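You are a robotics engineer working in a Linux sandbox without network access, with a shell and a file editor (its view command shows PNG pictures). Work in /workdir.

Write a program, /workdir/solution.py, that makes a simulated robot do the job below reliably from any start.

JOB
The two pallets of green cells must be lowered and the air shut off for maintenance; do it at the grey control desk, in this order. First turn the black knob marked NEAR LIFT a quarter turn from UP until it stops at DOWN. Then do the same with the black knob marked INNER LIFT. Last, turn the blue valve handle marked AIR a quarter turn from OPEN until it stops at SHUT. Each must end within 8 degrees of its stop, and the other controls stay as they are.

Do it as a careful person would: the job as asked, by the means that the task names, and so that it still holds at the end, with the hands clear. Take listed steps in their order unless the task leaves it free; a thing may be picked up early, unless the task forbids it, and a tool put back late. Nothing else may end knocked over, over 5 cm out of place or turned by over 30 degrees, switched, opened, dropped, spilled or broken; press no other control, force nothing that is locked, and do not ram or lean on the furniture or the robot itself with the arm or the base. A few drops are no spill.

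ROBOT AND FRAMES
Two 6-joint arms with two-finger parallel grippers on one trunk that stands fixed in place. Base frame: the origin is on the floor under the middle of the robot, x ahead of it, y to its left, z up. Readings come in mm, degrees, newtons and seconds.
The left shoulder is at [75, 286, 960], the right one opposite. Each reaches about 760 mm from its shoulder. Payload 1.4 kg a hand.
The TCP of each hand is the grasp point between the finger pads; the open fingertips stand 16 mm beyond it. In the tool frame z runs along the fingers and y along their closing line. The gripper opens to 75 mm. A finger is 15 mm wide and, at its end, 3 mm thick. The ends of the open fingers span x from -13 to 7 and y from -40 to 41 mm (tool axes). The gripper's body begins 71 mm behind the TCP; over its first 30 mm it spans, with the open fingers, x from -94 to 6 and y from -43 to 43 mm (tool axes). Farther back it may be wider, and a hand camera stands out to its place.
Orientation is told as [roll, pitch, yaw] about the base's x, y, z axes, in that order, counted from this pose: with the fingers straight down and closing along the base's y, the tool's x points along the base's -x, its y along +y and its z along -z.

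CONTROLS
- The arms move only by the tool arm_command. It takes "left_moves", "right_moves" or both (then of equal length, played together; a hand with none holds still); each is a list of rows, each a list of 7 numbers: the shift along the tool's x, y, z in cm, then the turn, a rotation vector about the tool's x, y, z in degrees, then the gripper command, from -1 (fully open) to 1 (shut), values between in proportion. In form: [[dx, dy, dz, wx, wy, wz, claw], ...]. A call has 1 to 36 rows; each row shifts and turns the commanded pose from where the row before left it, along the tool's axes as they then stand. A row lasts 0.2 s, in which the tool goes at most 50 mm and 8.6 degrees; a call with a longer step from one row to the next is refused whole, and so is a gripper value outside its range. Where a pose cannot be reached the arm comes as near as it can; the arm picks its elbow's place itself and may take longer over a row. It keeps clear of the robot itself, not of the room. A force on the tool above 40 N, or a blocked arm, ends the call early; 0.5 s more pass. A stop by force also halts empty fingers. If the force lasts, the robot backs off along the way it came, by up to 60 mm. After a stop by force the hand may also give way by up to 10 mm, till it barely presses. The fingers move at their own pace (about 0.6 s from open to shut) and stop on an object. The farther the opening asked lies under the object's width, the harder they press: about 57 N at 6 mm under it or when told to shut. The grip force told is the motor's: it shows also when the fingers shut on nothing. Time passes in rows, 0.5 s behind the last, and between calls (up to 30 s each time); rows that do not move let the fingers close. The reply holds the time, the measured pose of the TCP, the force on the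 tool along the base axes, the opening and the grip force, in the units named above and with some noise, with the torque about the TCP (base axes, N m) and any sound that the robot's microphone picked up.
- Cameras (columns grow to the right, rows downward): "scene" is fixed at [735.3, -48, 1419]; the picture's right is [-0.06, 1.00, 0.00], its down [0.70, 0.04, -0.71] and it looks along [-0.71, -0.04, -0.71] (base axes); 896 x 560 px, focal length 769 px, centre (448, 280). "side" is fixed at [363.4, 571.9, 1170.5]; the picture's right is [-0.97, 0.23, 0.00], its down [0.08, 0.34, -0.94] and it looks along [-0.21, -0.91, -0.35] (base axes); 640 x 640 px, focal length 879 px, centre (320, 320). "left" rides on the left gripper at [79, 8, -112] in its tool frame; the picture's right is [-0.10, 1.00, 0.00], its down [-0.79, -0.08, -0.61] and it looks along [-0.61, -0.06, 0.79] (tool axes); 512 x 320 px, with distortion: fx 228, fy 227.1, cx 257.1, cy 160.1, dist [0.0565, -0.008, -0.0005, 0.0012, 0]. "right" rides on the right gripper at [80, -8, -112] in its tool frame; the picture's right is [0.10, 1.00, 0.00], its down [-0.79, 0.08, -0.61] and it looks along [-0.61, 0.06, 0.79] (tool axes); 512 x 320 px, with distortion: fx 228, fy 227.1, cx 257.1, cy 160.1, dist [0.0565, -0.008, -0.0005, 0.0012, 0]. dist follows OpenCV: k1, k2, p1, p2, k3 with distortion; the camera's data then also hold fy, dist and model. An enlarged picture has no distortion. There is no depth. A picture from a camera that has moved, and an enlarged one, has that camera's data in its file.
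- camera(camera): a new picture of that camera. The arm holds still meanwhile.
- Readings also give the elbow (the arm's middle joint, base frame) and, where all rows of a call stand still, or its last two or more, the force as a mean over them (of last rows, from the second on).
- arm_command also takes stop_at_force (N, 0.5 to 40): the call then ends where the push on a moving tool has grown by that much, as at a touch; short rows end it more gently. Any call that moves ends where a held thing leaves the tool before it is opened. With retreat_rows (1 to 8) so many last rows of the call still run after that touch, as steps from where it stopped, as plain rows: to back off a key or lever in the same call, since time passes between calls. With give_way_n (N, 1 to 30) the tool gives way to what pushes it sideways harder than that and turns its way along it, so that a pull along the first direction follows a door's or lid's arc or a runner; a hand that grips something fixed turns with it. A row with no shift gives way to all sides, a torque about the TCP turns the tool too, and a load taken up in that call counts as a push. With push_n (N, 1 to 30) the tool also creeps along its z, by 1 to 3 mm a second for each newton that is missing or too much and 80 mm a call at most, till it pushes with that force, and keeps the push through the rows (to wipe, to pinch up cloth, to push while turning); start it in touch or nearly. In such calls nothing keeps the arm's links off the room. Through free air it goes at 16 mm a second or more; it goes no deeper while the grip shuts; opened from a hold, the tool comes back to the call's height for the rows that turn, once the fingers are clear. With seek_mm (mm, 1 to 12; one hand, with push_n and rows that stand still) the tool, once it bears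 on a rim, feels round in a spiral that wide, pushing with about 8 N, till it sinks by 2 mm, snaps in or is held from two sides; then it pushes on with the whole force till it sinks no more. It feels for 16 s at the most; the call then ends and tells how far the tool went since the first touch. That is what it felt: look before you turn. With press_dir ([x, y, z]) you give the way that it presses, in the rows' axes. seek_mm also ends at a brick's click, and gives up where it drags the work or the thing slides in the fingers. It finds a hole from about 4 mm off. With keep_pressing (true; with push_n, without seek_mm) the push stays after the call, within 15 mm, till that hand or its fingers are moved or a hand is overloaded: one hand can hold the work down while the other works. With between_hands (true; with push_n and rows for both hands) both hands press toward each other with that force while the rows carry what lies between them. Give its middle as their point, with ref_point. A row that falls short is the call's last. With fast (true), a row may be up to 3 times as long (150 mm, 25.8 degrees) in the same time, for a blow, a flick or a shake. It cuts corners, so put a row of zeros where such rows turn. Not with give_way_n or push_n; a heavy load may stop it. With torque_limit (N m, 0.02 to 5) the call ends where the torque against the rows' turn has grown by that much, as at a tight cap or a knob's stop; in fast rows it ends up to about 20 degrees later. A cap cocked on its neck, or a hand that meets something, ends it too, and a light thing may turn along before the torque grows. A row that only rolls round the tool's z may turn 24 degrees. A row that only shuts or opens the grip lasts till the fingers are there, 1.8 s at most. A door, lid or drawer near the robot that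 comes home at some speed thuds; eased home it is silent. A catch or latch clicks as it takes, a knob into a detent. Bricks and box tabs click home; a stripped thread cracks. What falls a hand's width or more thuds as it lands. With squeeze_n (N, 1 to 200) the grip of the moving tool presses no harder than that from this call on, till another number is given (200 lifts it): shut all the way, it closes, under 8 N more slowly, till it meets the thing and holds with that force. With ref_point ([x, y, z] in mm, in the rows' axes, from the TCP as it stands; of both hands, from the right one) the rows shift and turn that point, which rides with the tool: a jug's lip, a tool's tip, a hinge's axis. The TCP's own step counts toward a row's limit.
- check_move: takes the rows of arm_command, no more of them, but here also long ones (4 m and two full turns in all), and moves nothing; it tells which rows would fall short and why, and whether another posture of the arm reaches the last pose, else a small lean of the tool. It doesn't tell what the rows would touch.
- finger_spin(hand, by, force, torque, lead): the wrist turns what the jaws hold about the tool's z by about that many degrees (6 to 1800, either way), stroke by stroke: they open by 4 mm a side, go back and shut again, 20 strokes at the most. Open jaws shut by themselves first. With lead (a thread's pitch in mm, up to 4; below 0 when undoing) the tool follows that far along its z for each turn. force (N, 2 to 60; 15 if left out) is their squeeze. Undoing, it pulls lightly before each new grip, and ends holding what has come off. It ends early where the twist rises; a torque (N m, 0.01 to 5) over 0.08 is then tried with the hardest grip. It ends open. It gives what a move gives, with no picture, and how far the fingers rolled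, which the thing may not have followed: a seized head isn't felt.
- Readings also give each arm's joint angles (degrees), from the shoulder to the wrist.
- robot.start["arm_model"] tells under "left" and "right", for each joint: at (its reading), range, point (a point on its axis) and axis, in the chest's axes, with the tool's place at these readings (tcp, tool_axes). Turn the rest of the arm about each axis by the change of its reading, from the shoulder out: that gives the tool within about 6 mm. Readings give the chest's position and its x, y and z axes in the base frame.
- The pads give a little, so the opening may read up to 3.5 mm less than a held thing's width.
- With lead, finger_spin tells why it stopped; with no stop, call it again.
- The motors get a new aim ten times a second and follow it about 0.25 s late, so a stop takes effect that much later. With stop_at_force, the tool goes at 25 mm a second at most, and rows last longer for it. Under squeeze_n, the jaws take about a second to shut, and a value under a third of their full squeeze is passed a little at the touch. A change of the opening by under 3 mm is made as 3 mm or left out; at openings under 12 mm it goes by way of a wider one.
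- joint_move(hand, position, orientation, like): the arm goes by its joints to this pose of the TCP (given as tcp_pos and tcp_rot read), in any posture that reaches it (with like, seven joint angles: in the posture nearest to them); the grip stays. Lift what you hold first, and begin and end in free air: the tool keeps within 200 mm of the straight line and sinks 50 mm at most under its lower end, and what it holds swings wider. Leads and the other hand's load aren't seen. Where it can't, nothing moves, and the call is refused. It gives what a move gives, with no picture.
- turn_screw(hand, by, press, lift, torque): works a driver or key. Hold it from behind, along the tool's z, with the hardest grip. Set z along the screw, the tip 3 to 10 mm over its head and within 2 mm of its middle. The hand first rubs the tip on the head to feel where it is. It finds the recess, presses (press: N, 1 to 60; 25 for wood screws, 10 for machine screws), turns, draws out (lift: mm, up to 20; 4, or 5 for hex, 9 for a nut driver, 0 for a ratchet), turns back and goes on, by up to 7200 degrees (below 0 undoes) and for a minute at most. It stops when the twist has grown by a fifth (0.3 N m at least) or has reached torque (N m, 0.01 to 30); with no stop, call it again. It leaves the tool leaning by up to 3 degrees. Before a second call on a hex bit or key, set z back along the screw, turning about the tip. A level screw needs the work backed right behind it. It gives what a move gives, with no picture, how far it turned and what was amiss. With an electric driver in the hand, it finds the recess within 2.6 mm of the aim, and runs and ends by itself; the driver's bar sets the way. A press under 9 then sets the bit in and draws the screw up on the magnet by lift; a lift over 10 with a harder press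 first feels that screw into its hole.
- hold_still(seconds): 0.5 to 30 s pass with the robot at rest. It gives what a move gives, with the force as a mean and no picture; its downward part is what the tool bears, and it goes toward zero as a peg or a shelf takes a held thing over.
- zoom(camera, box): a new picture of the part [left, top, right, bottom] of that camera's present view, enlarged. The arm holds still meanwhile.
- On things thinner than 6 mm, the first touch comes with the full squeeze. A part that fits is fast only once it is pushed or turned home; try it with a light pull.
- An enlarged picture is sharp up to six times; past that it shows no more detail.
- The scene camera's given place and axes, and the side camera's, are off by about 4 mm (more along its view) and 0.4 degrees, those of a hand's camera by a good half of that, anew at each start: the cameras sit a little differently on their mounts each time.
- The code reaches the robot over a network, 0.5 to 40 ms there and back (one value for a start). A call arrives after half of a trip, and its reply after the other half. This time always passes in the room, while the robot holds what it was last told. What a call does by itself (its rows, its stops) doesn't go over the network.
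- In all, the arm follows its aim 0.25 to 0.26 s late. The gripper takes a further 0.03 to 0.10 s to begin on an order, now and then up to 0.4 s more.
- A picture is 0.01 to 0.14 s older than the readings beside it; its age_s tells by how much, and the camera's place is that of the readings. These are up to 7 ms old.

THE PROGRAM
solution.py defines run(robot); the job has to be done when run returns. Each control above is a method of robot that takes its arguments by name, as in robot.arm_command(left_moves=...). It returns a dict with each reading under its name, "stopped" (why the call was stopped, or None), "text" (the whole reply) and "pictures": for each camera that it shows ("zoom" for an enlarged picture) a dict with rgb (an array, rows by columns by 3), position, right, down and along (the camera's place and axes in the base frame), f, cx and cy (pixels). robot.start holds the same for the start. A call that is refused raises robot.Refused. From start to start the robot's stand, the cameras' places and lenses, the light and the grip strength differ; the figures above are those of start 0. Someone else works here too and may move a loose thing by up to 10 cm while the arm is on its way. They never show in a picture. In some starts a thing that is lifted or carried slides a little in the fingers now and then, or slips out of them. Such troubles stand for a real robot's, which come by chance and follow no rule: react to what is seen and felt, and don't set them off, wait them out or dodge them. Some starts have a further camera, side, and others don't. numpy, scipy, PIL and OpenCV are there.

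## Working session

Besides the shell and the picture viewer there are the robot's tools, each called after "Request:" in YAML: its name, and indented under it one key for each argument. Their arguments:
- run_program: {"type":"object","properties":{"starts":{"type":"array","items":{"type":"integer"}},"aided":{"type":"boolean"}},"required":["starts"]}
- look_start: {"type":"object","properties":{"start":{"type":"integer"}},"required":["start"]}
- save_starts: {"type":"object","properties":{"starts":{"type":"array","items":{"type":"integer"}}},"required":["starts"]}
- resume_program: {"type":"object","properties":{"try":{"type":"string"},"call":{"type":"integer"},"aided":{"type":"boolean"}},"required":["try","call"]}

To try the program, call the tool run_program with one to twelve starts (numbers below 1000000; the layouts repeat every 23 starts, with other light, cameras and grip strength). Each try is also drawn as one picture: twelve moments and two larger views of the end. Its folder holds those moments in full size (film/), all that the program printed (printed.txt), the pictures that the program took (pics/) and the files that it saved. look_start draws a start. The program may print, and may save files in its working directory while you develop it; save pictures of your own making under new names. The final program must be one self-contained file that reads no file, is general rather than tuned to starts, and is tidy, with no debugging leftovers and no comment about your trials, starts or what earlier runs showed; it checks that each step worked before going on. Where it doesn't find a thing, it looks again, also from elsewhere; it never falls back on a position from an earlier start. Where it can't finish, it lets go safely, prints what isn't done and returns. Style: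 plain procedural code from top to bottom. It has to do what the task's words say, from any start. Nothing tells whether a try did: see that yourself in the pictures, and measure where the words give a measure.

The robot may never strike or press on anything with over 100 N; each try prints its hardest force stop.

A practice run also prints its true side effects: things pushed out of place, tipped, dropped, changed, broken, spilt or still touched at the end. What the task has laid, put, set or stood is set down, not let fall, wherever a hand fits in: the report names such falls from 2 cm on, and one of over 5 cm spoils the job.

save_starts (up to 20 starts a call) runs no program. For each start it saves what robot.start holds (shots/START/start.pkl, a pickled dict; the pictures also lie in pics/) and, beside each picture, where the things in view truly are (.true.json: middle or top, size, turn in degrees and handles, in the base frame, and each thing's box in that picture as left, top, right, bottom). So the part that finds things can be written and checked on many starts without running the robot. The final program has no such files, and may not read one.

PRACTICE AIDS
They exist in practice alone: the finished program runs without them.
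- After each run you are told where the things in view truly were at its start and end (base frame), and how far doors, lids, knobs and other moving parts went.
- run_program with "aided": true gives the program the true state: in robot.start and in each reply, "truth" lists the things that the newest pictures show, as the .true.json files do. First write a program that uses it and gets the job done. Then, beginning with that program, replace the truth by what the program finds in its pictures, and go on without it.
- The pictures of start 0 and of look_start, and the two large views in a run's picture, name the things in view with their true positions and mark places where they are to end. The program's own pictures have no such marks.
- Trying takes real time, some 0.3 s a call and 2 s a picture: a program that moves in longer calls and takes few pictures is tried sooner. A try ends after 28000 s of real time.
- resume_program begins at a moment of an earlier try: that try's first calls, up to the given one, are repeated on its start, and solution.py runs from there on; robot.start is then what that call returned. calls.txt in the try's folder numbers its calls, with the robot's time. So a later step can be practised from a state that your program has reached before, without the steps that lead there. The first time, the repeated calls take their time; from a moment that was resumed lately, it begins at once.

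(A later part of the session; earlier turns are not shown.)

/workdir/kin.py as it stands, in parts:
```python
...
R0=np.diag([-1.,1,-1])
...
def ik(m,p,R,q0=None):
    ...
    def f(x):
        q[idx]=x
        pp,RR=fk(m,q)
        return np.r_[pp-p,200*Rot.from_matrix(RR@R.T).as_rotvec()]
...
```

View /workdir/pics/z.png

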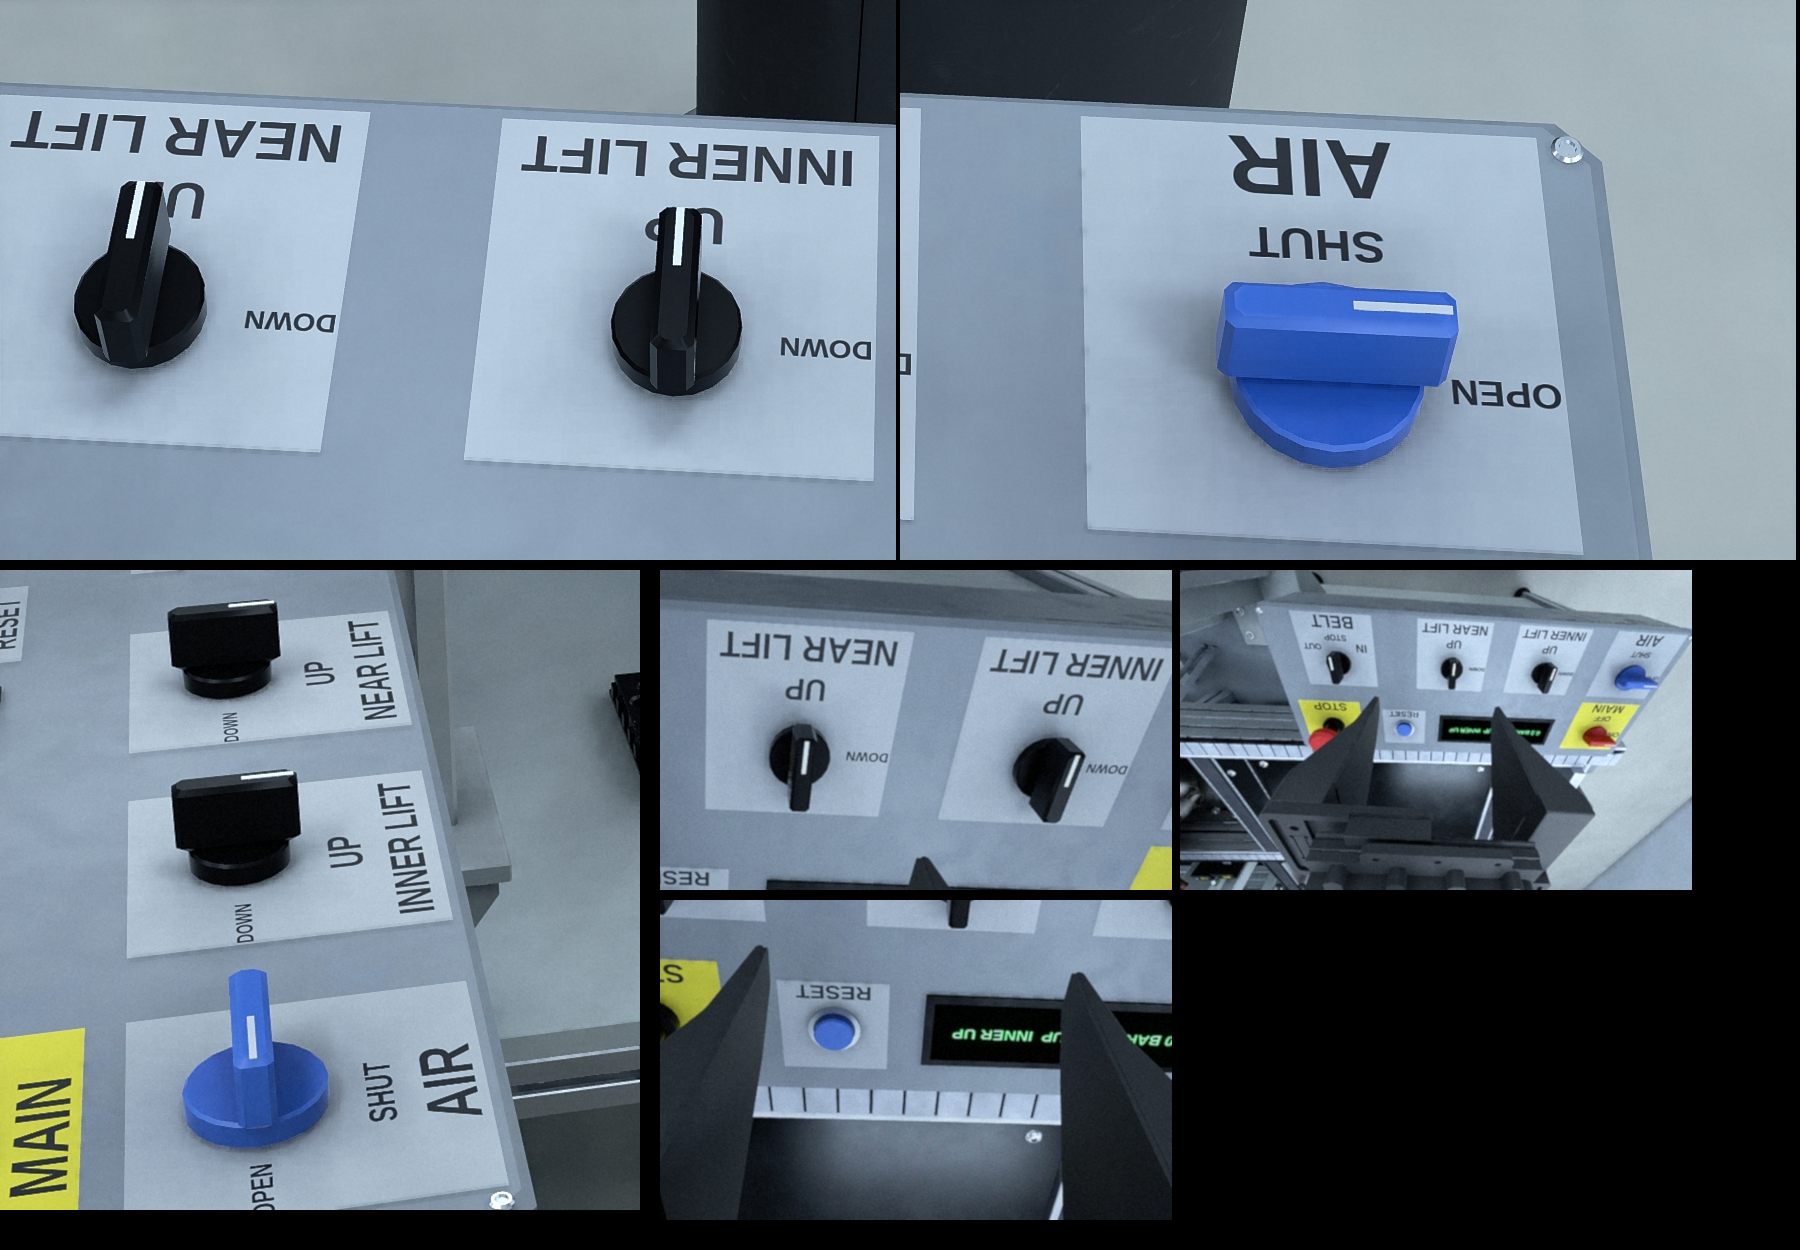

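```bash
cd /workdir; cat > reach.py <<'E'
from kin import *
s=pickle.load(open('shots/0/start.pkl','rb'))
np.set_printoptions(precision=0,suppress=True,linewidth=200)
def ori(yaw,tilt): # tilt>0: the wrist leans to tool +x
    return Rot.from_euler('z',yaw,degrees=True).as_matrix()@R0@Rot.from_euler('y',-tilt,degrees=True).as_matrix()
print(ori(0,20)@[0,0,-1])
for h,ys in(('left',(-185,-135,-85,-70,45)),('right',(-185,-135,-85,-70))):
    m=s['arm_model'][h]
    for y in ys:
      for tilt in ((0,10,15,20,25,30) if h=='left' else (-20,-10,0,10,20)):
        o=[]
        for z,yaw in ((870,0),(820,0),(820,-45),(820,-100),(870,-100)):
            q,e=ik(m,np.array([365,y,z]),ori(yaw,tilt))
            o.append(f'{q[[0,1,3,4,5,6]]} {e:.0f}')
        print(h,y,tilt,' | '.join(o))
E
python3 reach.py
cat > rect.py <<'E'
import json,cv2,numpy as np
def load(f):
    c=json.load(open(f[:-4]+'.json')); c['rgb']=cv2.imread(f)[...,::-1].copy(); return c
def proj(c,P):
    d=np.asarray(P,float)-np.array(c['position'])
    x,y,z=[d@np.array(c[k]) for k in('right','down','along')]
    x=x/z;y=y/z
    if 'dist' in c:
        k1,k2,p1,p2,k3=c['dist'];r=x*x+y*y;g=1+k1*r+k2*r*r
        x,y=x*g+2*p1*x*y+p2*(r+2*x*x),y*g+p1*(r+2*y*y)+2*p2*x*y
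    return np.stack([c['f']*x+c['cx'],c.get('fy',c['f'])*y+c['cy']],-1)
E
python3 - <<'E'
import sys; sys.path.insert(0,'/workdir')
from rect import *
import os; os.chdir('/workdir')
out=[]
for i,off in((11,100),(8,100),(5,100)):
    c=load(f'shots/{i}/pics/000_scene.png')
    X,Y=np.meshgrid(np.arange(520,290,-1/3),np.arange(120,-410,-1/3)+off,indexing='ij')
    uv=proj(c,np.stack([X,Y,X*0+800],-1)).astype(np.float32)
    out.append(cv2.remap(c['rgb'],uv[...,0]-.5,uv[...,1]-.5,cv2.INTER_CUBIC))
cv2.imwrite('pics/rect.png',np.vstack(out[:2])[...,::-1])
E
```

```text
[-0.  0.  1.]
left -185 0 [54. 74. 14. 81. 90. 56.] 52 | [54. 79. 14. 77. 90. 56.] 45 | [57. 79. 14. 75. 90. 12.] 57 | [ 61.  79.  14.  76.  90. -41.] 51 | [ 61.  74.  14.  79.  90. -41.] 58
left -185 10 [57. 74. 14. 79. 98. 56.] 38 | [57. 79. 14. 75. 98. 56.] 30 | [58. 79. 14. 71. 92. 12.] 31 | [ 59.  79.  14.  73.  84. -41.] 30 | [ 59.  74.  14.  77.  84. -41.] 38
left -185 15 [ 58.  73.  14.  78. 103.  56.] 30 | [ 58.  79.  14.  74. 103.  57.] 23 | [58. 79. 14. 69. 93. 12.] 17 | [ 58.  79.  14.  72.  80. -41.] 20 | [ 58.  73.  14.  75.  80. -41.] 28
left -185 20 [ 59.  73.  14.  77. 107.  57.] 23 | [ 59.  79.  14.  73. 107.  57.] 16 | [58. 79. 14. 67. 94. 12.] 4 | [ 57.  79.  14.  70.  77. -41.] 10 | [ 57.  73.  14.  74.  77. -41.] 18
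left -185 25 [ 60.  74.  14.  76. 111.  57.] 16 | [ 60.  79.  14.  72. 112.  58.] 9 | [59. 66. 41. 49. 96. 12.] 0 | [ 56.  79.  14.  69.  73. -41.] 0 | [ 56.  73.  14.  72.  73. -41.] 8
left -185 30 [ 62.  74.  14.  75. 116.  57.] 10 | [ 62.  79.  14.  71. 116.  58.] 2 | [59. 59. 56. 36. 97. 12.] 0 | [ 55.  66.  41.  51.  69. -41.] 0 | [ 55.  68.  26.  64.  69. -41.] 0
left -135 0 [51. 73. 14. 87. 90. 52.] 28 | [51. 79. 14. 83. 90. 52.] 20 | [54. 79. 14. 81. 90.  9.] 31 | [ 58.  79.  14.  82.  90. -42.] 23 | [ 58.  73.  14.  86.  90. -43.] 31
left -135 10 [54. 73. 14. 85. 98. 53.] 12 | [54. 78. 14. 81. 98. 53.] 4 | [55. 78. 14. 77. 92. 10.] 5 | [ 56.  78.  14.  80.  83. -44.] 4 | [ 56.  73.  14.  83.  83. -44.] 12
left -135 15 [ 55.  73.  14.  84. 102.  54.] 5 | [ 55.  70.  31.  71. 102.  54.] 0 | [55. 65. 40. 60. 93. 10.] 0 | [ 55.  68.  34.  67.  79. -44.] 0 | [ 55.  73.  14.  82.  79. -44.] 3
left -135 20 [ 56.  65.  29.  74. 107.  55.] 0 | [ 56.  63.  44.  62. 107.  55.] 0 | [55. 57. 56. 47. 93. 10.] 0 | [ 54.  61.  48.  57.  76. -44.] 0 | [ 54.  61.  37.  68.  76. -44.] 0
left -135 25 [ 58.  58.  43.  65. 111.  55.] 0 | [ 58.  59.  52.  54. 111.  55.] 0 | [56. 52. 67. 36. 94. 10.] 0 | [ 53.  56.  58.  48.  72. -45.] 0 | [ 53.  55.  49.  58.  72. -45.] 0
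left -135 30 [ 59.  54.  52.  58. 115.  55.] 0 | [ 59.  56.  59.  48. 115.  55.] 0 | [56. 47. 77. 26. 95.  9.] 0 | [ 51.  53.  66.  41.  68. -45.] 0 | [ 51.  50.  59.  50.  68. -45.] 0
left -85 0 [48. 73. 14. 92. 90. 48.] 4 | [48. 70. 32. 78. 90. 48.] 0 | [51. 79. 14. 86. 90.  6.] 6 | [ 55.  71.  29.  80.  90. -45.] 0 | [ 55.  73.  14.  92.  90. -45.] 5
left -85 10 [50. 56. 45. 72. 98. 50.] 0 | [50. 57. 55. 61. 98. 50.] 0 | [51. 58. 54. 58. 91.  6.] 0 | [ 53.  57.  55.  61.  83. -47.] 0 | [ 53.  56.  45.  71.  83. -47.] 0
left -85 15 [ 52.  51.  54.  65. 102.  51.] 0 | [ 52.  53.  62.  55. 102.  51.] 0 | [52. 52. 66. 47. 92.  6.] 0 | [ 52.  53.  63.  54.  79. -47.] 0 | [ 52.  51.  55.  64.  79. -47.] 0
left -85 20 [ 53.  48.  62.  58. 106.  51.] 0 | [ 53.  50.  69.  49. 106.  51.] 0 | [52. 47. 76. 38. 92.  6.] 0 | [ 50.  50.  70.  47.  75. -48.] 0 | [ 50.  47.  63.  57.  75. -48.] 0
left -85 25 [ 55.  44.  68.  52. 110.  52.] 0 | [ 55.  47.  75.  43. 110.  52.] 0 | [52. 42. 84. 28. 93.  6.] 0 | [ 49.  47.  76.  41.  71. -48.] 0 | [ 49.  44.  70.  51.  71. -48.] 0
left -85 30 [ 56.  41.  74.  47. 114.  52.] 0 | [ 56.  45.  80.  37. 114.  52.] 0 | [52. 39. 92. 19. 94.  6.] 0 | [ 47.  44.  81.  35.  67. -49.] 0 | [ 47.  41.  76.  44.  67. -49.] 0
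left -70 0 [47. 65. 30. 85. 90. 47.] 0 | [47. 64. 44. 73. 90. 47.] 0 | [50. 73. 26. 81. 90.  5.] 0 | [ 54.  64.  43.  73.  90. -46.] 0 | [ 54.  66.  29.  86.  90. -46.] 0
left -70 10 [49. 52. 53. 68. 98. 49.] 0 | [49. 54. 61. 58. 98. 49.] 0 | [50. 54. 61. 55. 91.  5.] 0 | [ 52.  54.  61.  58.  83. -48.] 0 | [ 52.  52.  53.  68.  83. -48.] 0
left -70 15 [ 51.  48.  61.  61. 102.  50.] 0 | [ 51.  50.  68.  52. 102.  50.] 0 | [51. 49. 72. 45. 91.  5.] 0 | [ 50.  50.  68.  52.  79. -49.] 0 | [ 50.  48.  61.  61.  79. -49.] 0
left -70 20 [ 52.  44.  68.  55. 106.  50.] 0 | [ 52.  47.  74.  46. 106.  50.] 0 | [51. 44. 81. 36. 92.  5.] 0 | [ 49.  47.  75.  46.  75. -49.] 0 | [ 49.  44.  68.  55.  75. -49.] 0
left -70 25 [ 53.  41.  74.  50. 110.  51.] 0 | [ 53.  44.  80.  40. 110.  51.] 0 | [51. 40. 89. 26. 92.  5.] 0 | [ 48.  44.  80.  40.  70. -50.] 0 | [ 48.  41.  74.  49.  70. -50.] 0
left -70 30 [ 55.  38.  79.  44. 114.  51.] 0 | [ 55.  42.  85.  35. 114.  51.] 0 | [51. 36. 96. 17. 93.  5.] 0 | [ 46.  42.  85.  34.  66. -50.] 0 | [ 46.  38.  80.  43.  66. -50.] 0
left 45 0 [36. 39. 77. 64. 90. 36.] 0 | [36. 42. 83. 54. 90. 36.] 0 | [40. 44. 80. 56. 90. -5.] 0 | [ 45.  40.  87.  53.  90. -55.] 0 | [ 45.  36.  82.  62.  90. -55.] 0
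left 45 10 [39. 31. 89. 52. 96. 38.] 0 | [39. 35. 95. 42. 96. 38.] 0 | [40. 35. 95. 40. 89. -5.] 0 | [ 42.  35.  95.  45.  82. -58.] 0 | [ 42.  31.  89.  55.  82. -58.] 0
left 45 15 [ 40.  28.  94.  46. 100.  39.] 0 | [ 40.  32. 100.  36. 100.  39.] 0 | [ 40.  31. 101.  32.  89.  -5.] 0 | [ 40.  33.  98.  41.  77. -59.] 0 | [ 40.  29.  93.  51.  77. -59.] 0
left 45 20 [ 41.  25. 100.  41. 103.  40.] 0 | [ 41.  29. 105.  31. 103.  40.] 0 | [ 40.  28. 108.  25.  88.  -5.] 0 | [ 38.  31. 101.  38.  72. -61.] 0 | [ 38.  27.  96.  48.  72. -61.] 0
left 45 25 [ 43.  22. 104.  35. 107.  40.] 0 | [ 43.  27. 110.  25. 107.  40.] 0 | [ 39.  24. 114.  17.  88.  -5.] 0 | [ 36.  30. 104.  34.  68. -62.] 0 | [ 36.  25.  99.  44.  68. -62.] 0
left 45 30 [ 44.  19. 109.  29. 111.  40.] 0 | [ 44.  25. 114.  19. 111.  40.] 0 | [ 39.  22. 120.   8.  87.  -5.] 0 | [ 34.  29. 107.  31.  63. -63.] 0 | [ 34.  24. 102.  41.  63. -63.] 0
right -185 -20 [16. 43. 77. 79. 85. 15.] 0 | [16. 48. 81. 71. 85. 15.] 0 | [ 7. 38. 99. 56. 74. 50.] 0 | [  4.  18. 130.  27.  71. 104.] 0 | [  4.  11. 125.  39.  71. 104.] 0
right -185 -10 [17. 34. 88. 67. 87. 17.] 0 | [17. 38. 93. 58. 87. 17.] 0 | [ 10.  31. 105.  49.  82.  55.] 0 | [  9.  17. 126.  33.  81. 109.] 0 | [  9.  11. 121.  45.  81. 109.] 0
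right -185 0 [18. 25. 99. 56. 90. 18.] 0 | [ 18.  30. 105.  45.  90.  18.] 0 | [ 14.  26. 111.  43.  90.  59.] 0 | [ 14.  18. 122.  40.  90. 114.] 0 | [ 14.  13. 116.  51.  90. 114.] 0
right -185 10 [ 20.  17. 110.  44.  93.  20.] 0 | [ 20.  22. 116.  33.  93.  20.] 0 | [ 18.  21. 116.  38.  99.  63.] 0 | [ 18.  21. 116.  47.  99. 119.] 0 | [ 18.  16. 111.  58.  99. 119.] 0
right -185 20 [ 22.   9. 121.  32.  97.  20.] 0 | [ 22.  15. 126.  20.  97.  20.] 0 | [ 23.  19. 120.  33. 109.  67.] 0 | [ 23.  26. 110.  55. 107. 125.] 0 | [ 23.  21. 104.  66. 107. 125.] 0
right -135 -20 [22. 47. 70. 82. 83. 21.] 0 | [22. 51. 75. 73. 83. 21.] 0 | [14. 39. 97. 55. 73. 58.] 0 | [ 13.  19. 129.  24.  72. 115.] 0 | [ 13.  11. 125.  36.  72. 115.] 0
right -135 -10 [24. 38. 82. 69. 86. 23.] 0 | [24. 42. 87. 60. 86. 23.] 0 | [ 18.  33. 102.  50.  81.  62.] 0 | [ 18.  19. 124.  32.  81. 118.] 0 | [ 18.  13. 119.  44.  81. 118.] 0
right -135 0 [25. 29. 94. 58. 90. 25.] 0 | [25. 33. 99. 48. 90. 25.] 0 | [ 22.  29. 107.  45.  90.  67.] 0 | [ 22.  21. 118.  41.  90. 122.] 0 | [ 22.  16. 112.  52.  90. 122.] 0
right -135 10 [ 27.  21. 105.  46.  95.  27.] 0 | [ 27.  26. 110.  35.  95.  27.] 0 | [ 26.  25. 110.  41.  99.  71.] 0 | [ 27.  25. 111.  50.  98. 127.] 0 | [ 27.  20. 105.  61.  98. 127.] 0
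right -135 20 [ 30.  13. 115.  34. 100.  28.] 0 | [ 30.  19. 120.  23. 100.  28.] 0 | [ 31.  23. 113.  38. 109.  75.] 0 | [ 30.  30. 103.  60. 105. 132.] 0 | [ 30.  26.  97.  70. 105. 132.] 0
right -85 -20 [28. 53. 60. 85. 81. 27.] 0 | [28. 56. 65. 77. 81. 27.] 0 | [21. 41. 92. 55. 72. 65.] 0 | [ 22.  21. 126.  22.  73. 124.] 0 | [ 22.  14. 122.  34.  73. 124.] 0
right -85 -10 [30. 43. 74. 72. 85. 29.] 0 | [30. 46. 79. 63. 85. 29.] 0 | [25. 36. 97. 51. 81. 69.] 0 | [ 26.  22. 120.  32.  82. 127.] 0 | [ 26.  16. 114.  43.  82. 127.] 0
right -85 0 [32. 34. 86. 60. 90. 32.] 0 | [32. 38. 91. 51. 90. 32.] 0 | [ 29.  33. 100.  47.  90.  74.] 0 | [ 30.  25. 112.  43.  90. 130.] 0 | [ 30.  20. 106.  53.  90. 130.] 0
right -85 10 [34. 26. 97. 49. 96. 34.] 0 | [ 34.  30. 102.  39.  96.  34.] 0 | [ 33.  30. 103.  45. 100.  78.] 0 | [ 34.  30. 103.  54.  97. 134.] 0 | [ 34.  26.  97.  64.  97. 134.] 0
right -85 20 [ 37.  19. 107.  37. 102.  35.] 0 | [ 37.  24. 113.  27. 102.  35.] 0 | [ 38.  29. 104.  44. 110.  82.] 0 | [ 37.  36.  93.  65. 104. 139.] 0 | [ 37.  32.  88.  75. 104. 139.] 0
right -70 -20 [30. 55. 56. 87. 80. 28.] 0 | [30. 58. 62. 78. 80. 28.] 0 | [23. 42. 91. 55. 71. 67.] 0 | [ 25.  22. 125.  22.  74. 127.] 0 | [ 25.  15. 120.  33.  74. 127.] 0
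right -70 -10 [31. 45. 70. 74. 85. 31.] 0 | [31. 48. 76. 65. 85. 31.] 0 | [27. 37. 95. 51. 81. 71.] 0 | [ 29.  23. 118.  33.  82. 129.] 0 | [ 29.  17. 113.  44.  82. 129.] 0
right -70 0 [33. 36. 83. 62. 90. 33.] 0 | [33. 39. 88. 52. 90. 33.] 0 | [31. 34. 98. 48. 90. 76.] 0 | [ 32.  27. 110.  44.  90. 132.] 0 | [ 32.  22. 104.  54.  90. 132.] 0
right -70 10 [36. 28. 94. 50. 96. 35.] 0 | [ 36.  32. 100.  40.  96.  35.] 0 | [ 35.  32. 100.  46. 100.  80.] 0 | [ 36.  32. 100.  55.  97. 136.] 0 | [ 36.  27.  95.  65.  97. 136.] 0
right -70 20 [ 38.  21. 104.  39. 102.  37.] 0 | [ 38.  26. 110.  28. 102.  37.] 0 | [ 39.  31. 101.  46. 110.  84.] 0 | [ 39.  38.  90.  67. 103. 140.] 0 | [ 39.  34.  84.  77. 103. 140.] 0
```

View /workdir/pics/rect.png

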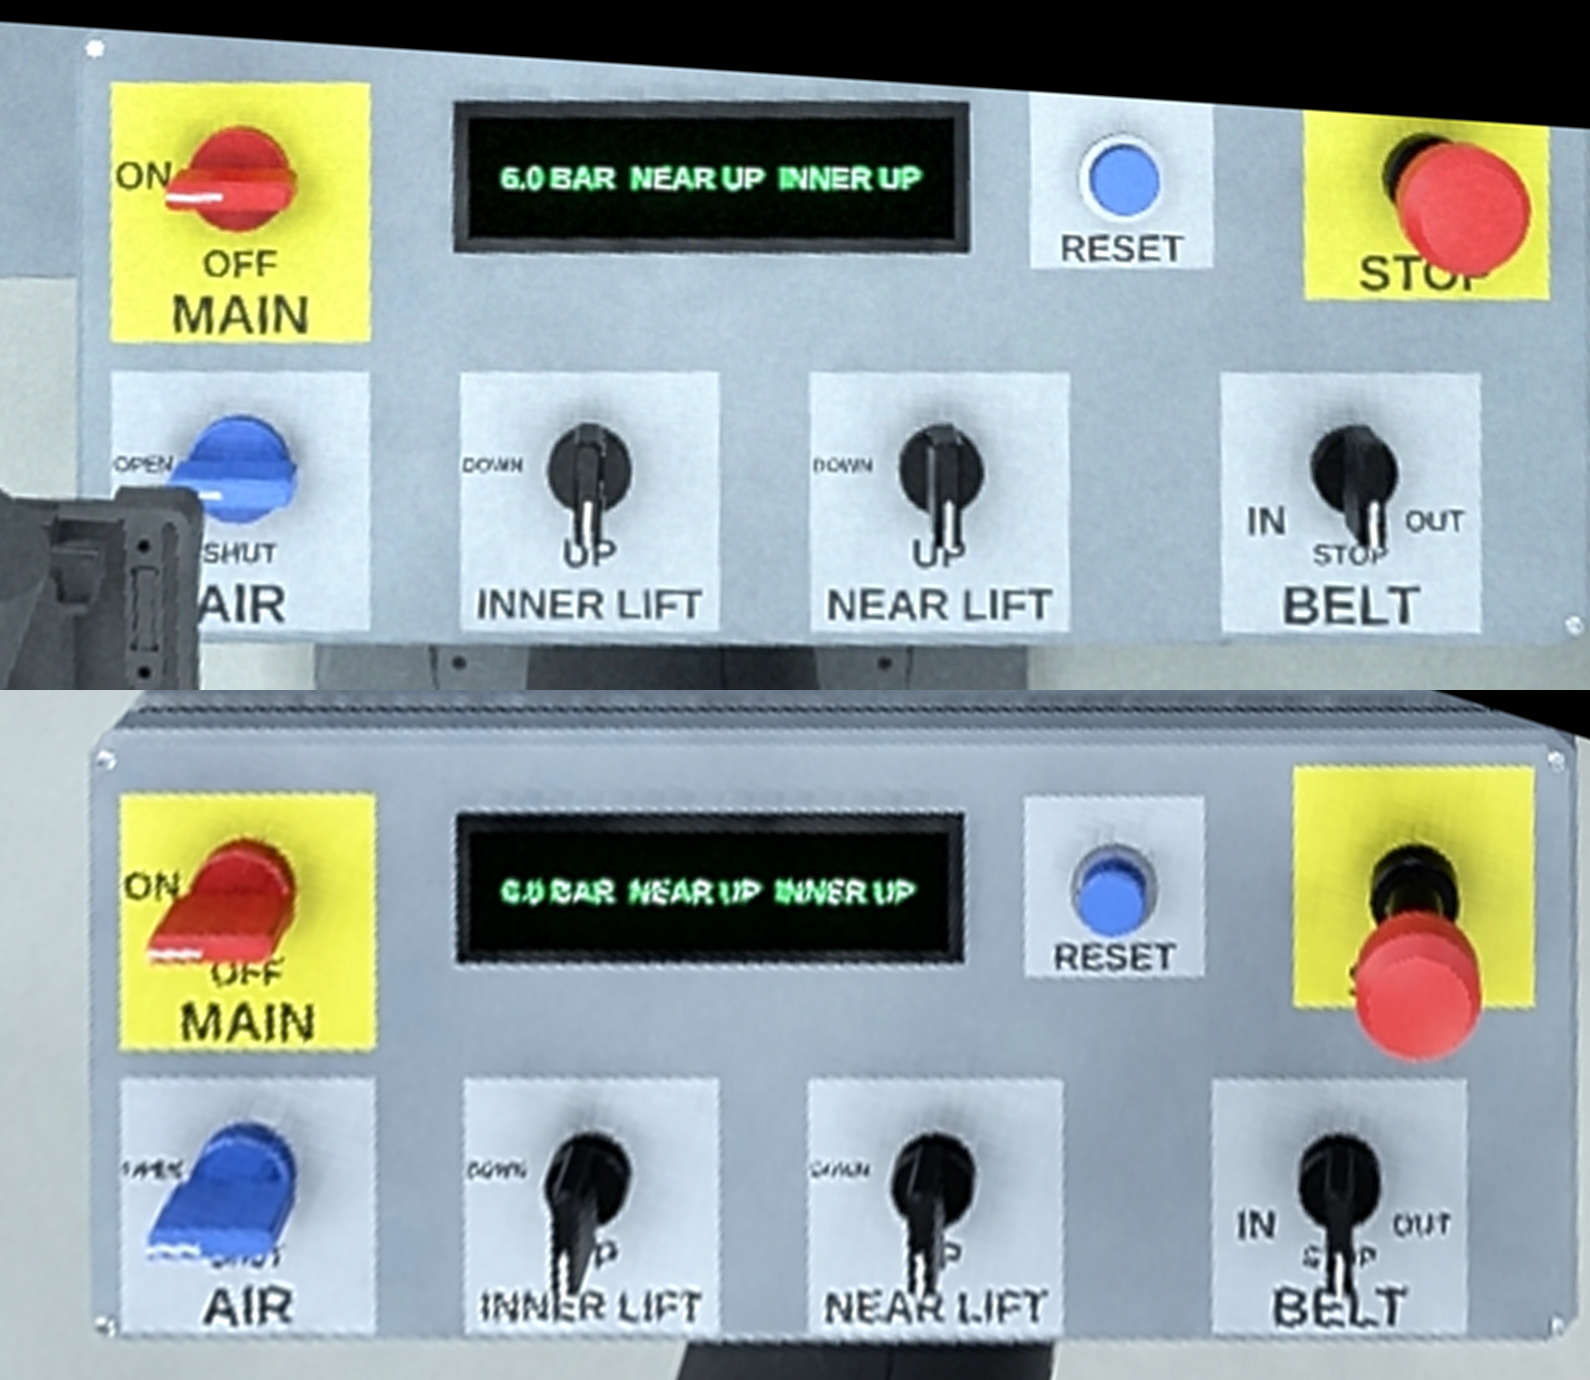

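```bash
cd /workdir; cat > vis.py <<'E'
import itertools
import cv2
import numpy as np
from scipy.ndimage import map_coordinates
from scipy.spatial.transform import Rotation

# The desk's face in mm, from the foot of the valve: x away from the operator, y to the left.
PLATES = [  # near x, far x, right y, left y, colour
    (-55, 30, -42.5, 42.5, "pale"),
    (-55, 30, -157.5, -72.5, "pale"),
    (-55, 30, -272.5, -187.5, "pale"),
    (-55, 30, -407.5, -322.5, "pale"),
    (65, 125, -320, -260, "pale"),
    (40, 125, -42.5, 42.5, "yellow"),
    (55, 135, -430, -350, "yellow"),
    (70, 120, -240, -70, "dark"),
]
SPOTS = [  # colour and place of what shows as a blob
    ("blue", (0, 0, 12)), ("blue", (95, -290, 8)), ("red", (95, 0, 12)), ("red", (95, -390, 42)),
    ("black", (0, -115, 12)), ("black", (0, -230, 12)), ("black", (0, -365, 12)),
]


def turn_about(axis, degrees):
    return Rotation.from_euler(axis, degrees, degrees=True).as_matrix()


def camera_axes(pic):
    return Rotation.from_matrix(np.column_stack([pic["right"], pic["down"], pic["along"]])).as_matrix()


def project(pic, points):
    """Pixel places (whole numbers are pixel centres) of points in the base frame."""
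    local = (np.asarray(points, float) - pic["position"]) @ camera_axes(pic)
    depth = np.maximum(local[..., 2], 1e-3)
    x, y = local[..., 0] / depth, local[..., 1] / depth
    if "dist" in pic:
        k1, k2, p1, p2, _ = pic["dist"]
        r2 = np.minimum(x * x + y * y, 3.0)
        gain = 1 + k1 * r2 + k2 * r2 * r2
        x, y = (x * gain + 2 * p1 * x * y + p2 * (r2 + 2 * x * x),
                y * gain + 2 * p2 * x * y + p1 * (r2 + 2 * y * y))
    return np.stack([pic["f"] * x + pic["cx"], pic.get("fy", pic["f"]) * y + pic["cy"]], -1) - 0.5


def sight_line(pic, pixel):
    lens = np.array([[pic["f"], 0, pic["cx"]], [0, pic.get("fy", pic["f"]), pic["cy"]], [0, 0, 1]])
    x, y = cv2.undistortPoints(np.array([[pixel]], float) + 0.5, lens, np.array(pic.get("dist", np.zeros(5)), float))[0, 0]
    return camera_axes(pic) @ [x, y, 1]


def sample(image, pixels):
    return map_coordinates(image, [pixels[..., 1], pixels[..., 0]], order=1, cval=np.nan)


def colour_layers(pic):
    """Logarithmic brightness and yellowness."""
    rgb = np.log(cv2.GaussianBlur(pic["rgb"].astype(np.float32), (0, 0), 0.7) + 8)
    return rgb.mean(2), rgb[..., :2].mean(2) - rgb[..., 2]


def find_blobs(pic):
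    rgb = cv2.GaussianBlur(pic["rgb"].astype(np.float32), (0, 0), 1.0)
    red, green, blue = np.moveaxis(rgb / rgb.mean((0, 1)) * rgb.mean(), 2, 0)
    grey = rgb.mean(2).astype(np.uint8)
    around = cv2.medianBlur(grey, 61).astype(np.float32)
    masks = {"blue": (blue > 1.6 * red + 10) & (blue > 1.25 * green),
             "red": (red > 1.7 * green + 10) & (red > 1.7 * blue + 10),
             "black": grey < 0.4 * around}
    blobs = []
    for colour, mask in masks.items():
        mask = cv2.morphologyEx(mask.astype(np.uint8), cv2.MORPH_CLOSE, np.ones((3, 3), np.uint8))
        mask = cv2.morphologyEx(mask, cv2.MORPH_OPEN, np.ones((5, 5), np.uint8))
        _, _, stats, centres = cv2.connectedComponentsWithStats(mask)
        round_ones = [(area, centre) for (_, _, w, h, area), centre in zip(stats[1:], centres[1:])
                      if 50 < area < 6000 and area > 0.45 * w * h and max(w, h) < 2.2 * min(w, h)]
        round_ones.sort(key=lambda blob: -blob[0])
        blobs += [(colour, centre) for _, centre in round_ones[:12]]
    return blobs


def plate_edges(plates=None):
    """Points on the plates' outlines, the way inward at each, and the plate's colour."""
    points, inward, colours = [], [], []
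    for near, far, right, left, colour in plates or PLATES:
        for x in np.arange(near + 5, far - 4, 4.0):
            points += [(x, right, 0), (x, left, 0)]
            inward += [(0, 1, 0), (0, -1, 0)]
        for y in np.arange(right + 5, left - 4, 4.0):
            points += [(near, y, 0), (far, y, 0)]
            inward += [(1, 0, 0), (-1, 0, 0)]
        colours += [colour] * (len(points) - len(colours))
    return np.array(points, float), np.array(inward, float), np.array(colours)


EDGES = plate_edges()


def match_edges(pic, layers, desk, reach, edges=None):
    """For each outline point: its pixel, the picture's way inward, and how far along that the plate's edge shows."""
    points, inward, colours = edges or EDGES
    axes, origin = desk
    pixels = project(pic, points @ axes.T + origin)
    along = project(pic, (points + np.cross(inward, [0, 0, 1])) @ axes.T + origin) - pixels
    across = project(pic, (points + inward) @ axes.T + origin) - pixels
    along /= np.linalg.norm(along, axis=1, keepdims=True) + 1e-9
    normals = across - along * (across * along).sum(1, keepdims=True)
    normals /= np.linalg.norm(normals, axis=1, keepdims=True) + 1e-9
    offsets = np.arange(-reach - 3, reach + 3.1, 0.5)
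    probes = (pixels[:, None, None] + offsets[:, None, None] * normals[:, None, None]
              + np.array([-1.5, 0, 1.5])[:, None] * along[:, None, None])
    bright, yellow = (sample(layer, probes).mean(2) for layer in layers)
    signal = np.where((colours == "yellow")[:, None], yellow, bright * np.where(colours == "dark", -1, 1)[:, None])
    slope = signal[:, 8:-4] - signal[:, 4:-8]
    step = signal[:, 12:] - signal[:, :-12]
    least = np.where(colours == "pale", 0.06, 0.4)[:, None]
    most = np.where(colours == "pale", 0.5, 9)[:, None]
    level = np.nanpercentile(np.r_[bright[:, reach * 2].ravel(), 0], 75)
    fits = (step > least) & (step < most) & (slope > 0.3 * least) & (bright[:, :-12] > level - 0.55)
    fits[:, 1:-1] &= (slope[:, 1:-1] >= slope[:, :-2]) & (slope[:, 1:-1] > slope[:, 2:])
    fits[:, [0, -1]] = False
    best = np.where(fits, slope, -1).argmax(1).clip(1, slope.shape[1] - 2)
    rows = np.arange(len(best))
    before, peak, after = (slope[rows, best + k] for k in (-1, 0, 1))
    with np.errstate(invalid="ignore", divide="ignore"):
        shift = offsets[best + 6] + 0.25 * (before - after) / (before - 2 * peak + after)
    return pixels, normals, np.where(fits.any(1), shift, np.nan)


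def fit_desk(pic, layers, desk, reaches=(12, 8, 5, 3, 2, 2)):
    """Moves a guessed pose of the desk onto the picture's edges. Gives the pose and which outline points agree."""
    axes, origin = desk
    points = EDGES[0]
    for reach in reaches:
        pixels, normals, shift = match_edges(pic, layers, (axes, origin), reach)
        seen = np.isfinite(shift)
        if seen.sum() < 30:
            return desk, np.zeros(len(points), bool)
        world = points[seen] @ axes.T + origin
        middle = world.mean(0)
        nudges = [np.broadcast_to(e, world.shape) for e in np.eye(3)] + [np.cross(e, world - middle) / 100 for e in np.eye(3)]
        slopes = np.stack([((project(pic, world + 0.1 * n) - pixels[seen]) * normals[seen]).sum(1) * 10 for n in nudges], 1)
        change, left_over = np.zeros(6), shift[seen]
        for width in np.geomspace(reach, max(reach / 6, 0.4), 8):
            weights = 1 / (1 + (left_over / width) ** 2) ** 2
            change = np.linalg.solve(slopes.T * weights @ slopes + 0.05 * np.eye(6), slopes.T @ (weights * shift[seen]))
            left_over = shift[seen] - slopes @ change
        turn = Rotation.from_rotvec(change[3:] / 100).as_matrix()
        axes, origin = turn @ axes, turn @ (origin - middle) + middle + change[:3]
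    seen[seen] = np.abs(left_over) < 0.8
    return (axes, origin), seen


def guess_desks(pic):
    """Level poses of the desk that put two of its controls on two blobs, those that explain most blobs first."""
    blobs = [(colour, pixel, sight_line(pic, pixel)) for colour, pixel in find_blobs(pic)]
    pairs = [(np.array(place, float), line) for colour, _, line in blobs for kind, place in SPOTS
             if kind == colour and line[2] < -0.1]
    places = np.array([place for _, place in SPOTS], float)
    alike = np.array([[kind == colour for colour, _, _ in blobs] for kind, _ in SPOTS])
    guesses = []
    for (a, line_a), (b, line_b) in itertools.combinations(pairs, 2):
        flat_a, flat_b = line_a / -line_a[2], line_b / -line_b[2]
        span, seen_span = (b - a)[:2], (flat_b - flat_a)[:2]
        if not span.any() or not seen_span.any():
            continue
        drop = np.linalg.norm(span) / np.linalg.norm(seen_span)
        yaw = np.degrees(np.arctan2(span[0] * seen_span[1] - span[1] * seen_span[0], span @ seen_span))
        axes = turn_about("z", yaw)
        origin = pic["position"] + drop * (flat_a + flat_b) / 2 - axes @ (a + b) / 2
        if abs(yaw) > 60 or not 500 < origin[2] < 1100:
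            continue
        gaps = np.linalg.norm(project(pic, places @ axes.T + origin)[:, None] - np.array([p for _, p, _ in blobs]), axis=2)
        guesses.append((np.exp(-(np.where(alike, gaps, 1e3).min(1) / 15) ** 2).sum(), axes, origin))
    guesses.sort(key=lambda guess: -guess[0])
    return [guess[1:] for guess in guesses[:8]]


def find_desk(pic, guesses=()):
    layers = colour_layers(pic)
    fits = [fit_desk(pic, layers, guess) for guess in [*guesses, *guess_desks(pic)]]
    return max(fits, key=lambda fit: fit[1].sum(), default=(None, np.zeros(1, bool)))
E
cat > t1.py <<'E'
import pickle,json,time,sys
from vis import *
np.set_printoptions(precision=1,suppress=True,linewidth=200)
res={}
for i in range(40):
    s=pickle.load(open(f'shots/{i}/start.pkl','rb'))
    T={}
    for c in s['pictures']:
        for t in json.load(open(f'shots/{i}/pics/000_{c}.true.json'))['things']: T[t['name']]=t
    o=np.array(T['air valve']['pivot']);line=f'{i:2d}'
    for c,p in s['pictures'].items():
        d,ok=find_desk(p)
        res[i,c]=(d,ok,o)
        line+=f' | {c[:2]} {ok.sum():3d} '+(f'{np.round(d[1]-o).astype(int)} {np.degrees(Rotation.from_matrix(d[0]).as_rotvec())}' if d else '')
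    print(line)
pickle.dump(res,open('res1.pkl','wb'))
E
time python3 t1.py
```

```text
 0 | sc 375 [-3  1  2] [ 0.1  0.4 -0.1] | ri 461 [-5 -1 -6] [-1.  -0.3  1.9] | le 416 [-11  -2   2] [-0.7  2.2 -1.3] | si 429 [5 1 2] [ 0.  -0.3  0.1]
 1 | sc 474 [ 5 -2 -3] [-0.4 -0.1  0.2] | ri 400 [14 14 16] [ 2.3 -2.  -1.7] | le 409 [-2 16  3] [2.6 0.8 0.2] | si 253 [7 2 4] [-0.3  0.7 -0.3]
 2 | sc 326 [5 1 3] [-0.4 -0.  -0.2] | ri 459 [26  7  9] [ 1.5 -1.4 -4. ] | le 240 [3 6 7] [ 2.5  0.1 -3. ] | si 419 [-2 -5  1] [-0.1 -0.1  0.3]
 3 | sc 501 [ 5 -7 -6] [-0.6 -0.5  0.5] | ri 463 [-6 -4 -6] [-1.7 -1.4  3.1] | le 387 [-1  6  2] [ 0.9  1.9 -0.7] | si 281 [-4  2  0] [ 0.1 -0.4  0.1]
 4 | sc 333 [ 4 -3  3] [ 0.   0.1 -0.3] | ri 471 [-39 -13 -15] [-3.1  3.7  6. ] | le 441 [ 1 -4  1] [ 0.   0.2 -2.2] | si 295 [ 1  3 -2] [ 0.2 -0.5 -0.1]
 5 | sc 481 [ 2 -5 -6] [-0.1 -0.4  0.3] | ri 445 [ 5 -2 -5] [-0.   1.9 -0.7] | le 432 [  6 -21   5] [-2.8 -2.8 -1.4] | si 249 [-1  2  0] [ 0.2 -0.3 -0.2]
 6 | sc 330 [-1 -2  1] [-0.2 -0.  -0.1] | ri 419 [-9 -5 -5] [-0.9  1.   1.7] | le 416 [  8 -18   5] [-1.3 -2.6 -2.2] | si 481 [ 2 -1 -2] [-0.  -0.4 -0.2]
 7 | sc 328 [-9 -2 -1] [-0.2  0.2  0.1] | ri 407 [ 3 13 12] [ 2.6 -1.7  0.1] | le 371 [  5 -11   2] [-1.2 -1.6 -0.7] | si 315 [ 1 -1  0] [-0.1 -0.   0. ]
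 8 | sc 511 [-6 -6 -3] [-0.1 -0.4 -0. ] | ri 366 [ 0 -7  5] [ 0.8  1.7 -2.7] | le 433 [-15   5   0] [ 0.3  3.8 -0.8] | si 249 [ 2 -1  0] [ 0.1 -0.1 -0.1]
 9 | sc 514 [13  4 11] [ 0.1 -0.   0.3] | ri 479 [-17   0   7] [-0.   4.9 -0.6] | le 438 [2 4 1] [ 0.2 -0.3  1.3] | si 292 [4 0 0] [ 0.1 -0.5 -0.3]
10 | sc 521 [ 0  0 -7] [-0.2 -0.3  0.1] | ri 437 [ 6 -5 -8] [-1.  -0.4 -0.8] | le 407 [ 1 -5  6] [-1.6 -0.1  0.4] | si 492 [-3  1  2] [-0.  -0.1 -0.1]
11 | sc 505 [ 4 -7  9] [-0.5  0.1  0.1] | ri  82 [ 575 -127   46] [ -5.2  -9.5 -62.2] | le 408 [-1  9 -2] [ 2.1  1.1 -0.1] | si 446 [-1  4 -2] [ 0.1 -0.2 -0.3]
12 | sc 426 [ 4 -4  0] [-0.3 -0.3  0.3] | ri 477 [-12  -4  -3] [-0.   2.8  0.2] | le 428 [-8 -2  2] [-1.3  2.1  0.7] | si 483 [2 3 1] [ 0.2 -0.3 -0.2]
13 | sc 303 [ 4 -1  0] [-0.2 -0.3 -0. ] | ri 423 [ 11 -15 -10] [-1.4  2.6 -3.8] | le 379 [12 -8  4] [ 0.7 -4.6 -2.2] | si 317 [ 2 -1  0] [-0.2 -0.3 -0.1]
14 | sc 328 [ 3 -5  0] [-0.1 -0.6  0.3] | ri 448 [ 8 -2  2] [ 0.4  2.  -2.6] | le 351 [-1 -5  4] [-1.1  0.8  0.8] | si 456 [-4 -3  3] [-0.3 -0.1 -0.1]
15 | sc 471 [ 1 -8 -1] [-0.3 -0.4  0.5] | ri 425 [4 3 5] [ 1.6  0.7 -1.6] | le 460 [-7  8  3] [0.7 1.8 1.7] | si 388 [ -6 -12  -3] [-0.3 -0.2  0.2]
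16 | sc 473 [ 0 -2  5] [ 0.1  0.  -0.4] | ri 111 [ 546 -927 -167] [-1.9 33.3 -1. ] | le 460 [ 0 -2  2] [0.  0.4 0.3] | si 490 [2 2 2] [ 0.1 -0.2 -0.1]
17 | sc 511 [-5 -6  4] [-0.2 -0.  -0.3] | ri 423 [ 3 14 14] [ 3.2 -0.9  0. ] | le 457 [-11   7  -5] [-0.   5.5  4. ] | si 211 [ 4  2 -3] [-0.2 -0.6 -0.1]
18 | sc 455 [-2 -3 -6] [-0.1 -0.4  0.2] | ri 455 [-36   7   1] [0.9 1.5 6.8] | le 466 [-4  5  1] [-0.2  0.7  4.9] | si 263 [0 8 1] [ 0.4 -0.3 -0.4]
19 | sc 474 [ 0 -2  5] [ 0.1 -0.5  0.1] | ri  55 [ 248 -990 -179] [ 3.1 27.5 41.9] | le 421 [-11  11   2] [ 0.7  3.5 -1.5] | si 488 [ 0  1 -3] [-0.  -0.6  0. ]
20 | sc 350 [ 5 -1  2] [-0.2  0.2 -0.2] | ri 385 [ 0 -1  4] [ 0.8  1.4 -1.9] | le 411 [-13  -7  -2] [-1.6  3.3 -2.5] | si 272 [1 0 2] [-0.2 -0.3  0.2]
21 | sc 333 [-4 -2 -5] [-0.2  0.5  0. ] | ri 442 [-16   5   3] [0.9 1.2 2.3] | le 415 [3 7 3] [ 1.8  0.2 -1.4] | si 430 [-7 -8  1] [-0.2 -0.   0.1]
22 | sc 466 [4 5 2] [-0.1 -0.2  0. ] | ri 264 [-10  19  14] [ 2.4 -3.   1.8] | le 361 [-10   6  -2] [0.3 2.4 2.2] | si 307 [ 4 -1  1] [ 0.  -0.2 -0.3]
23 | sc 299 [7 2 4] [ 0.3  0.3 -0.5] | ri 476 [-5 -3 -2] [-1.   0.   1.9] | le 340 [-12  -4   6] [-1.1  2.4 -1.5] | si 331 [ 3 -1 -1] [-0.2  0.  -0.1]
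24 | sc 331 [15 -7  1] [-0.4 -0.7  0.2] | ri 456 [10  8 13] [ 1.7 -2.4 -1.3] | le 447 [ 0 12 -2] [2.5 1.4 0.1] | si 269 [-5  8  1] [0.1 0.  0.2]
25 | sc 432 [ 3 -3  4] [-0.2 -0.3  0.4] | ri 464 [22  8  7] [ 1.7 -1.4 -3.7] | le 463 [7 2 2] [ 1.7 -0.7 -3.2] | si 309 [-1  3  2] [ 0.2 -0.4 -0.4]
26 | sc 338 [-2 -5 -1] [-0.  -0.1 -0. ] | ri 482 [ -9  -5 -10] [-1.9 -1.   3.3] | le 430 [-2  8  1] [ 1.2  1.9 -0.9] | si 285 [ 0  0 -1] [-0.3 -0.5  0. ]
27 | sc 356 [-5  2  1] [0.3 0.1 0.2] | ri 447 [-27 -18 -16] [-3.8  2.6  5.9] | le 443 [ 0 -6  0] [-0.3  0.3 -2.2] | si 469 [-5 -2 -2] [ 0.2 -0.1 -0.4]
28 | sc 400 [ 7  4 -3] [ 0.4 -0.4 -0.1] | ri 458 [-1 -5 -2] [-0.1  2.1 -0.8] | le 428 [  5 -20   7] [-2.7 -2.8 -1.4] | si 230 [ 4 -1  2] [ 0.2 -0.  -0.3]
29 | sc 328 [2 6 0] [ 0.4 -1.7 -0. ] | ri 460 [-9 -5 -4] [-1.   1.5  1.5] | le 385 [  1 -12   9] [-1.1 -2.2 -2. ] | si 423 [ 1  3 -2] [-0.  -0.2 -0.1]
30 | sc 289 [ 1 -3  1] [-0.1  0.1  0.3] | ri 471 [ 6 11 15] [ 2.  -2.2  0.3] | le 407 [  6 -12   1] [-1.6 -1.5 -1. ] | si 438 [-2  6  6] [ 0.  -0.2 -0. ]
31 | sc 497 [10  0 -1] [-0.3 -0.6 -0.4] | ri 450 [5 0 8] [ 0.8  1.6 -2.5] | le 440 [-8  3 -1] [-0.   4.  -0.7] | si 475 [ 0 -2  0] [0.1 0.1 0.1]
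32 | sc 319 [-4 -1 -4] [-0.2  0.3 -0.1] | ri 464 [-7 -5 -2] [-0.5  4.6 -1. ] | le 420 [4 0 6] [ 0.1 -0.3  1.5] | si 253 [-3 -4 -1] [-0.4  0.   0.2]
33 | sc 510 [-1 -5 -5] [-0.1 -0.1 -0. ] | ri 463 [ 8 -3 -9] [-1.3 -0.1 -1. ] | le 377 [-2 -8  3] [-1.7  0.4 -0. ] | si 417 [0 6 2] [0.2 0.2 0.1]
34 | sc 503 [-5  3 -2] [0.2 0.2 0. ] | ri 459 [ -3  -9 -12] [-2.2  1.7  0.1] | le 475 [ 2 16 -2] [2.3 0.9 0.1] | si 300 [0 4 1] [ 0.3 -0.3 -0.6]
35 | sc 360 [-3 -2 -1] [ 0.1  0.2 -0.1] | ri 436 [-9 -4 -9] [-0.1  2.7  0.3] | le 431 [-7  3  1] [-0.8  1.9  1.3] | si 344 [ 1 -1  3] [-0.1 -0.1 -0.1]
36 | sc 354 [ 1 -1  1] [ 0.3 -0.2 -0.3] | ri 438 [  9 -16 -10] [-1.5  2.8 -3.8] | le 420 [ 14 -14  13] [-0.5 -4.3 -2.2] | si 373 [ 1 -3 -1] [0.1 0.  0.1]
37 | sc 511 [-4 -2 -3] [-0.1 -0.3 -0.2] | ri 467 [ 9 -6  0] [ 0.3  1.8 -3. ] | le 444 [-2 -6  3] [-1.3  0.8  0.9] | si 298 [-3 -2 -3] [-0.1 -0.3 -0.3]
38 | sc 341 [-2 -1  7] [-0.1  0.8  0.3] | ri 434 [ 6  5 10] [ 1.9  0.4 -1.7] | le 401 [-3 10  4] [0.9 1.3 1.8] | si 275 [-3  0 -3] [-0.1 -0.5  0.4]
39 | sc 472 [ 6 -7 -5] [-0.  -0.2  0.1] | ri 394 [ 8 14 17] [ 3.2 -0.7 -1.4] | le 370 [-1 -1  0] [0.1 0.5 0.6] | si 284 [-3 -4  0] [-0.  -0.1  0.1]
real	1m13.371s
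user	1m12.103s
sys	0m0.749s
```

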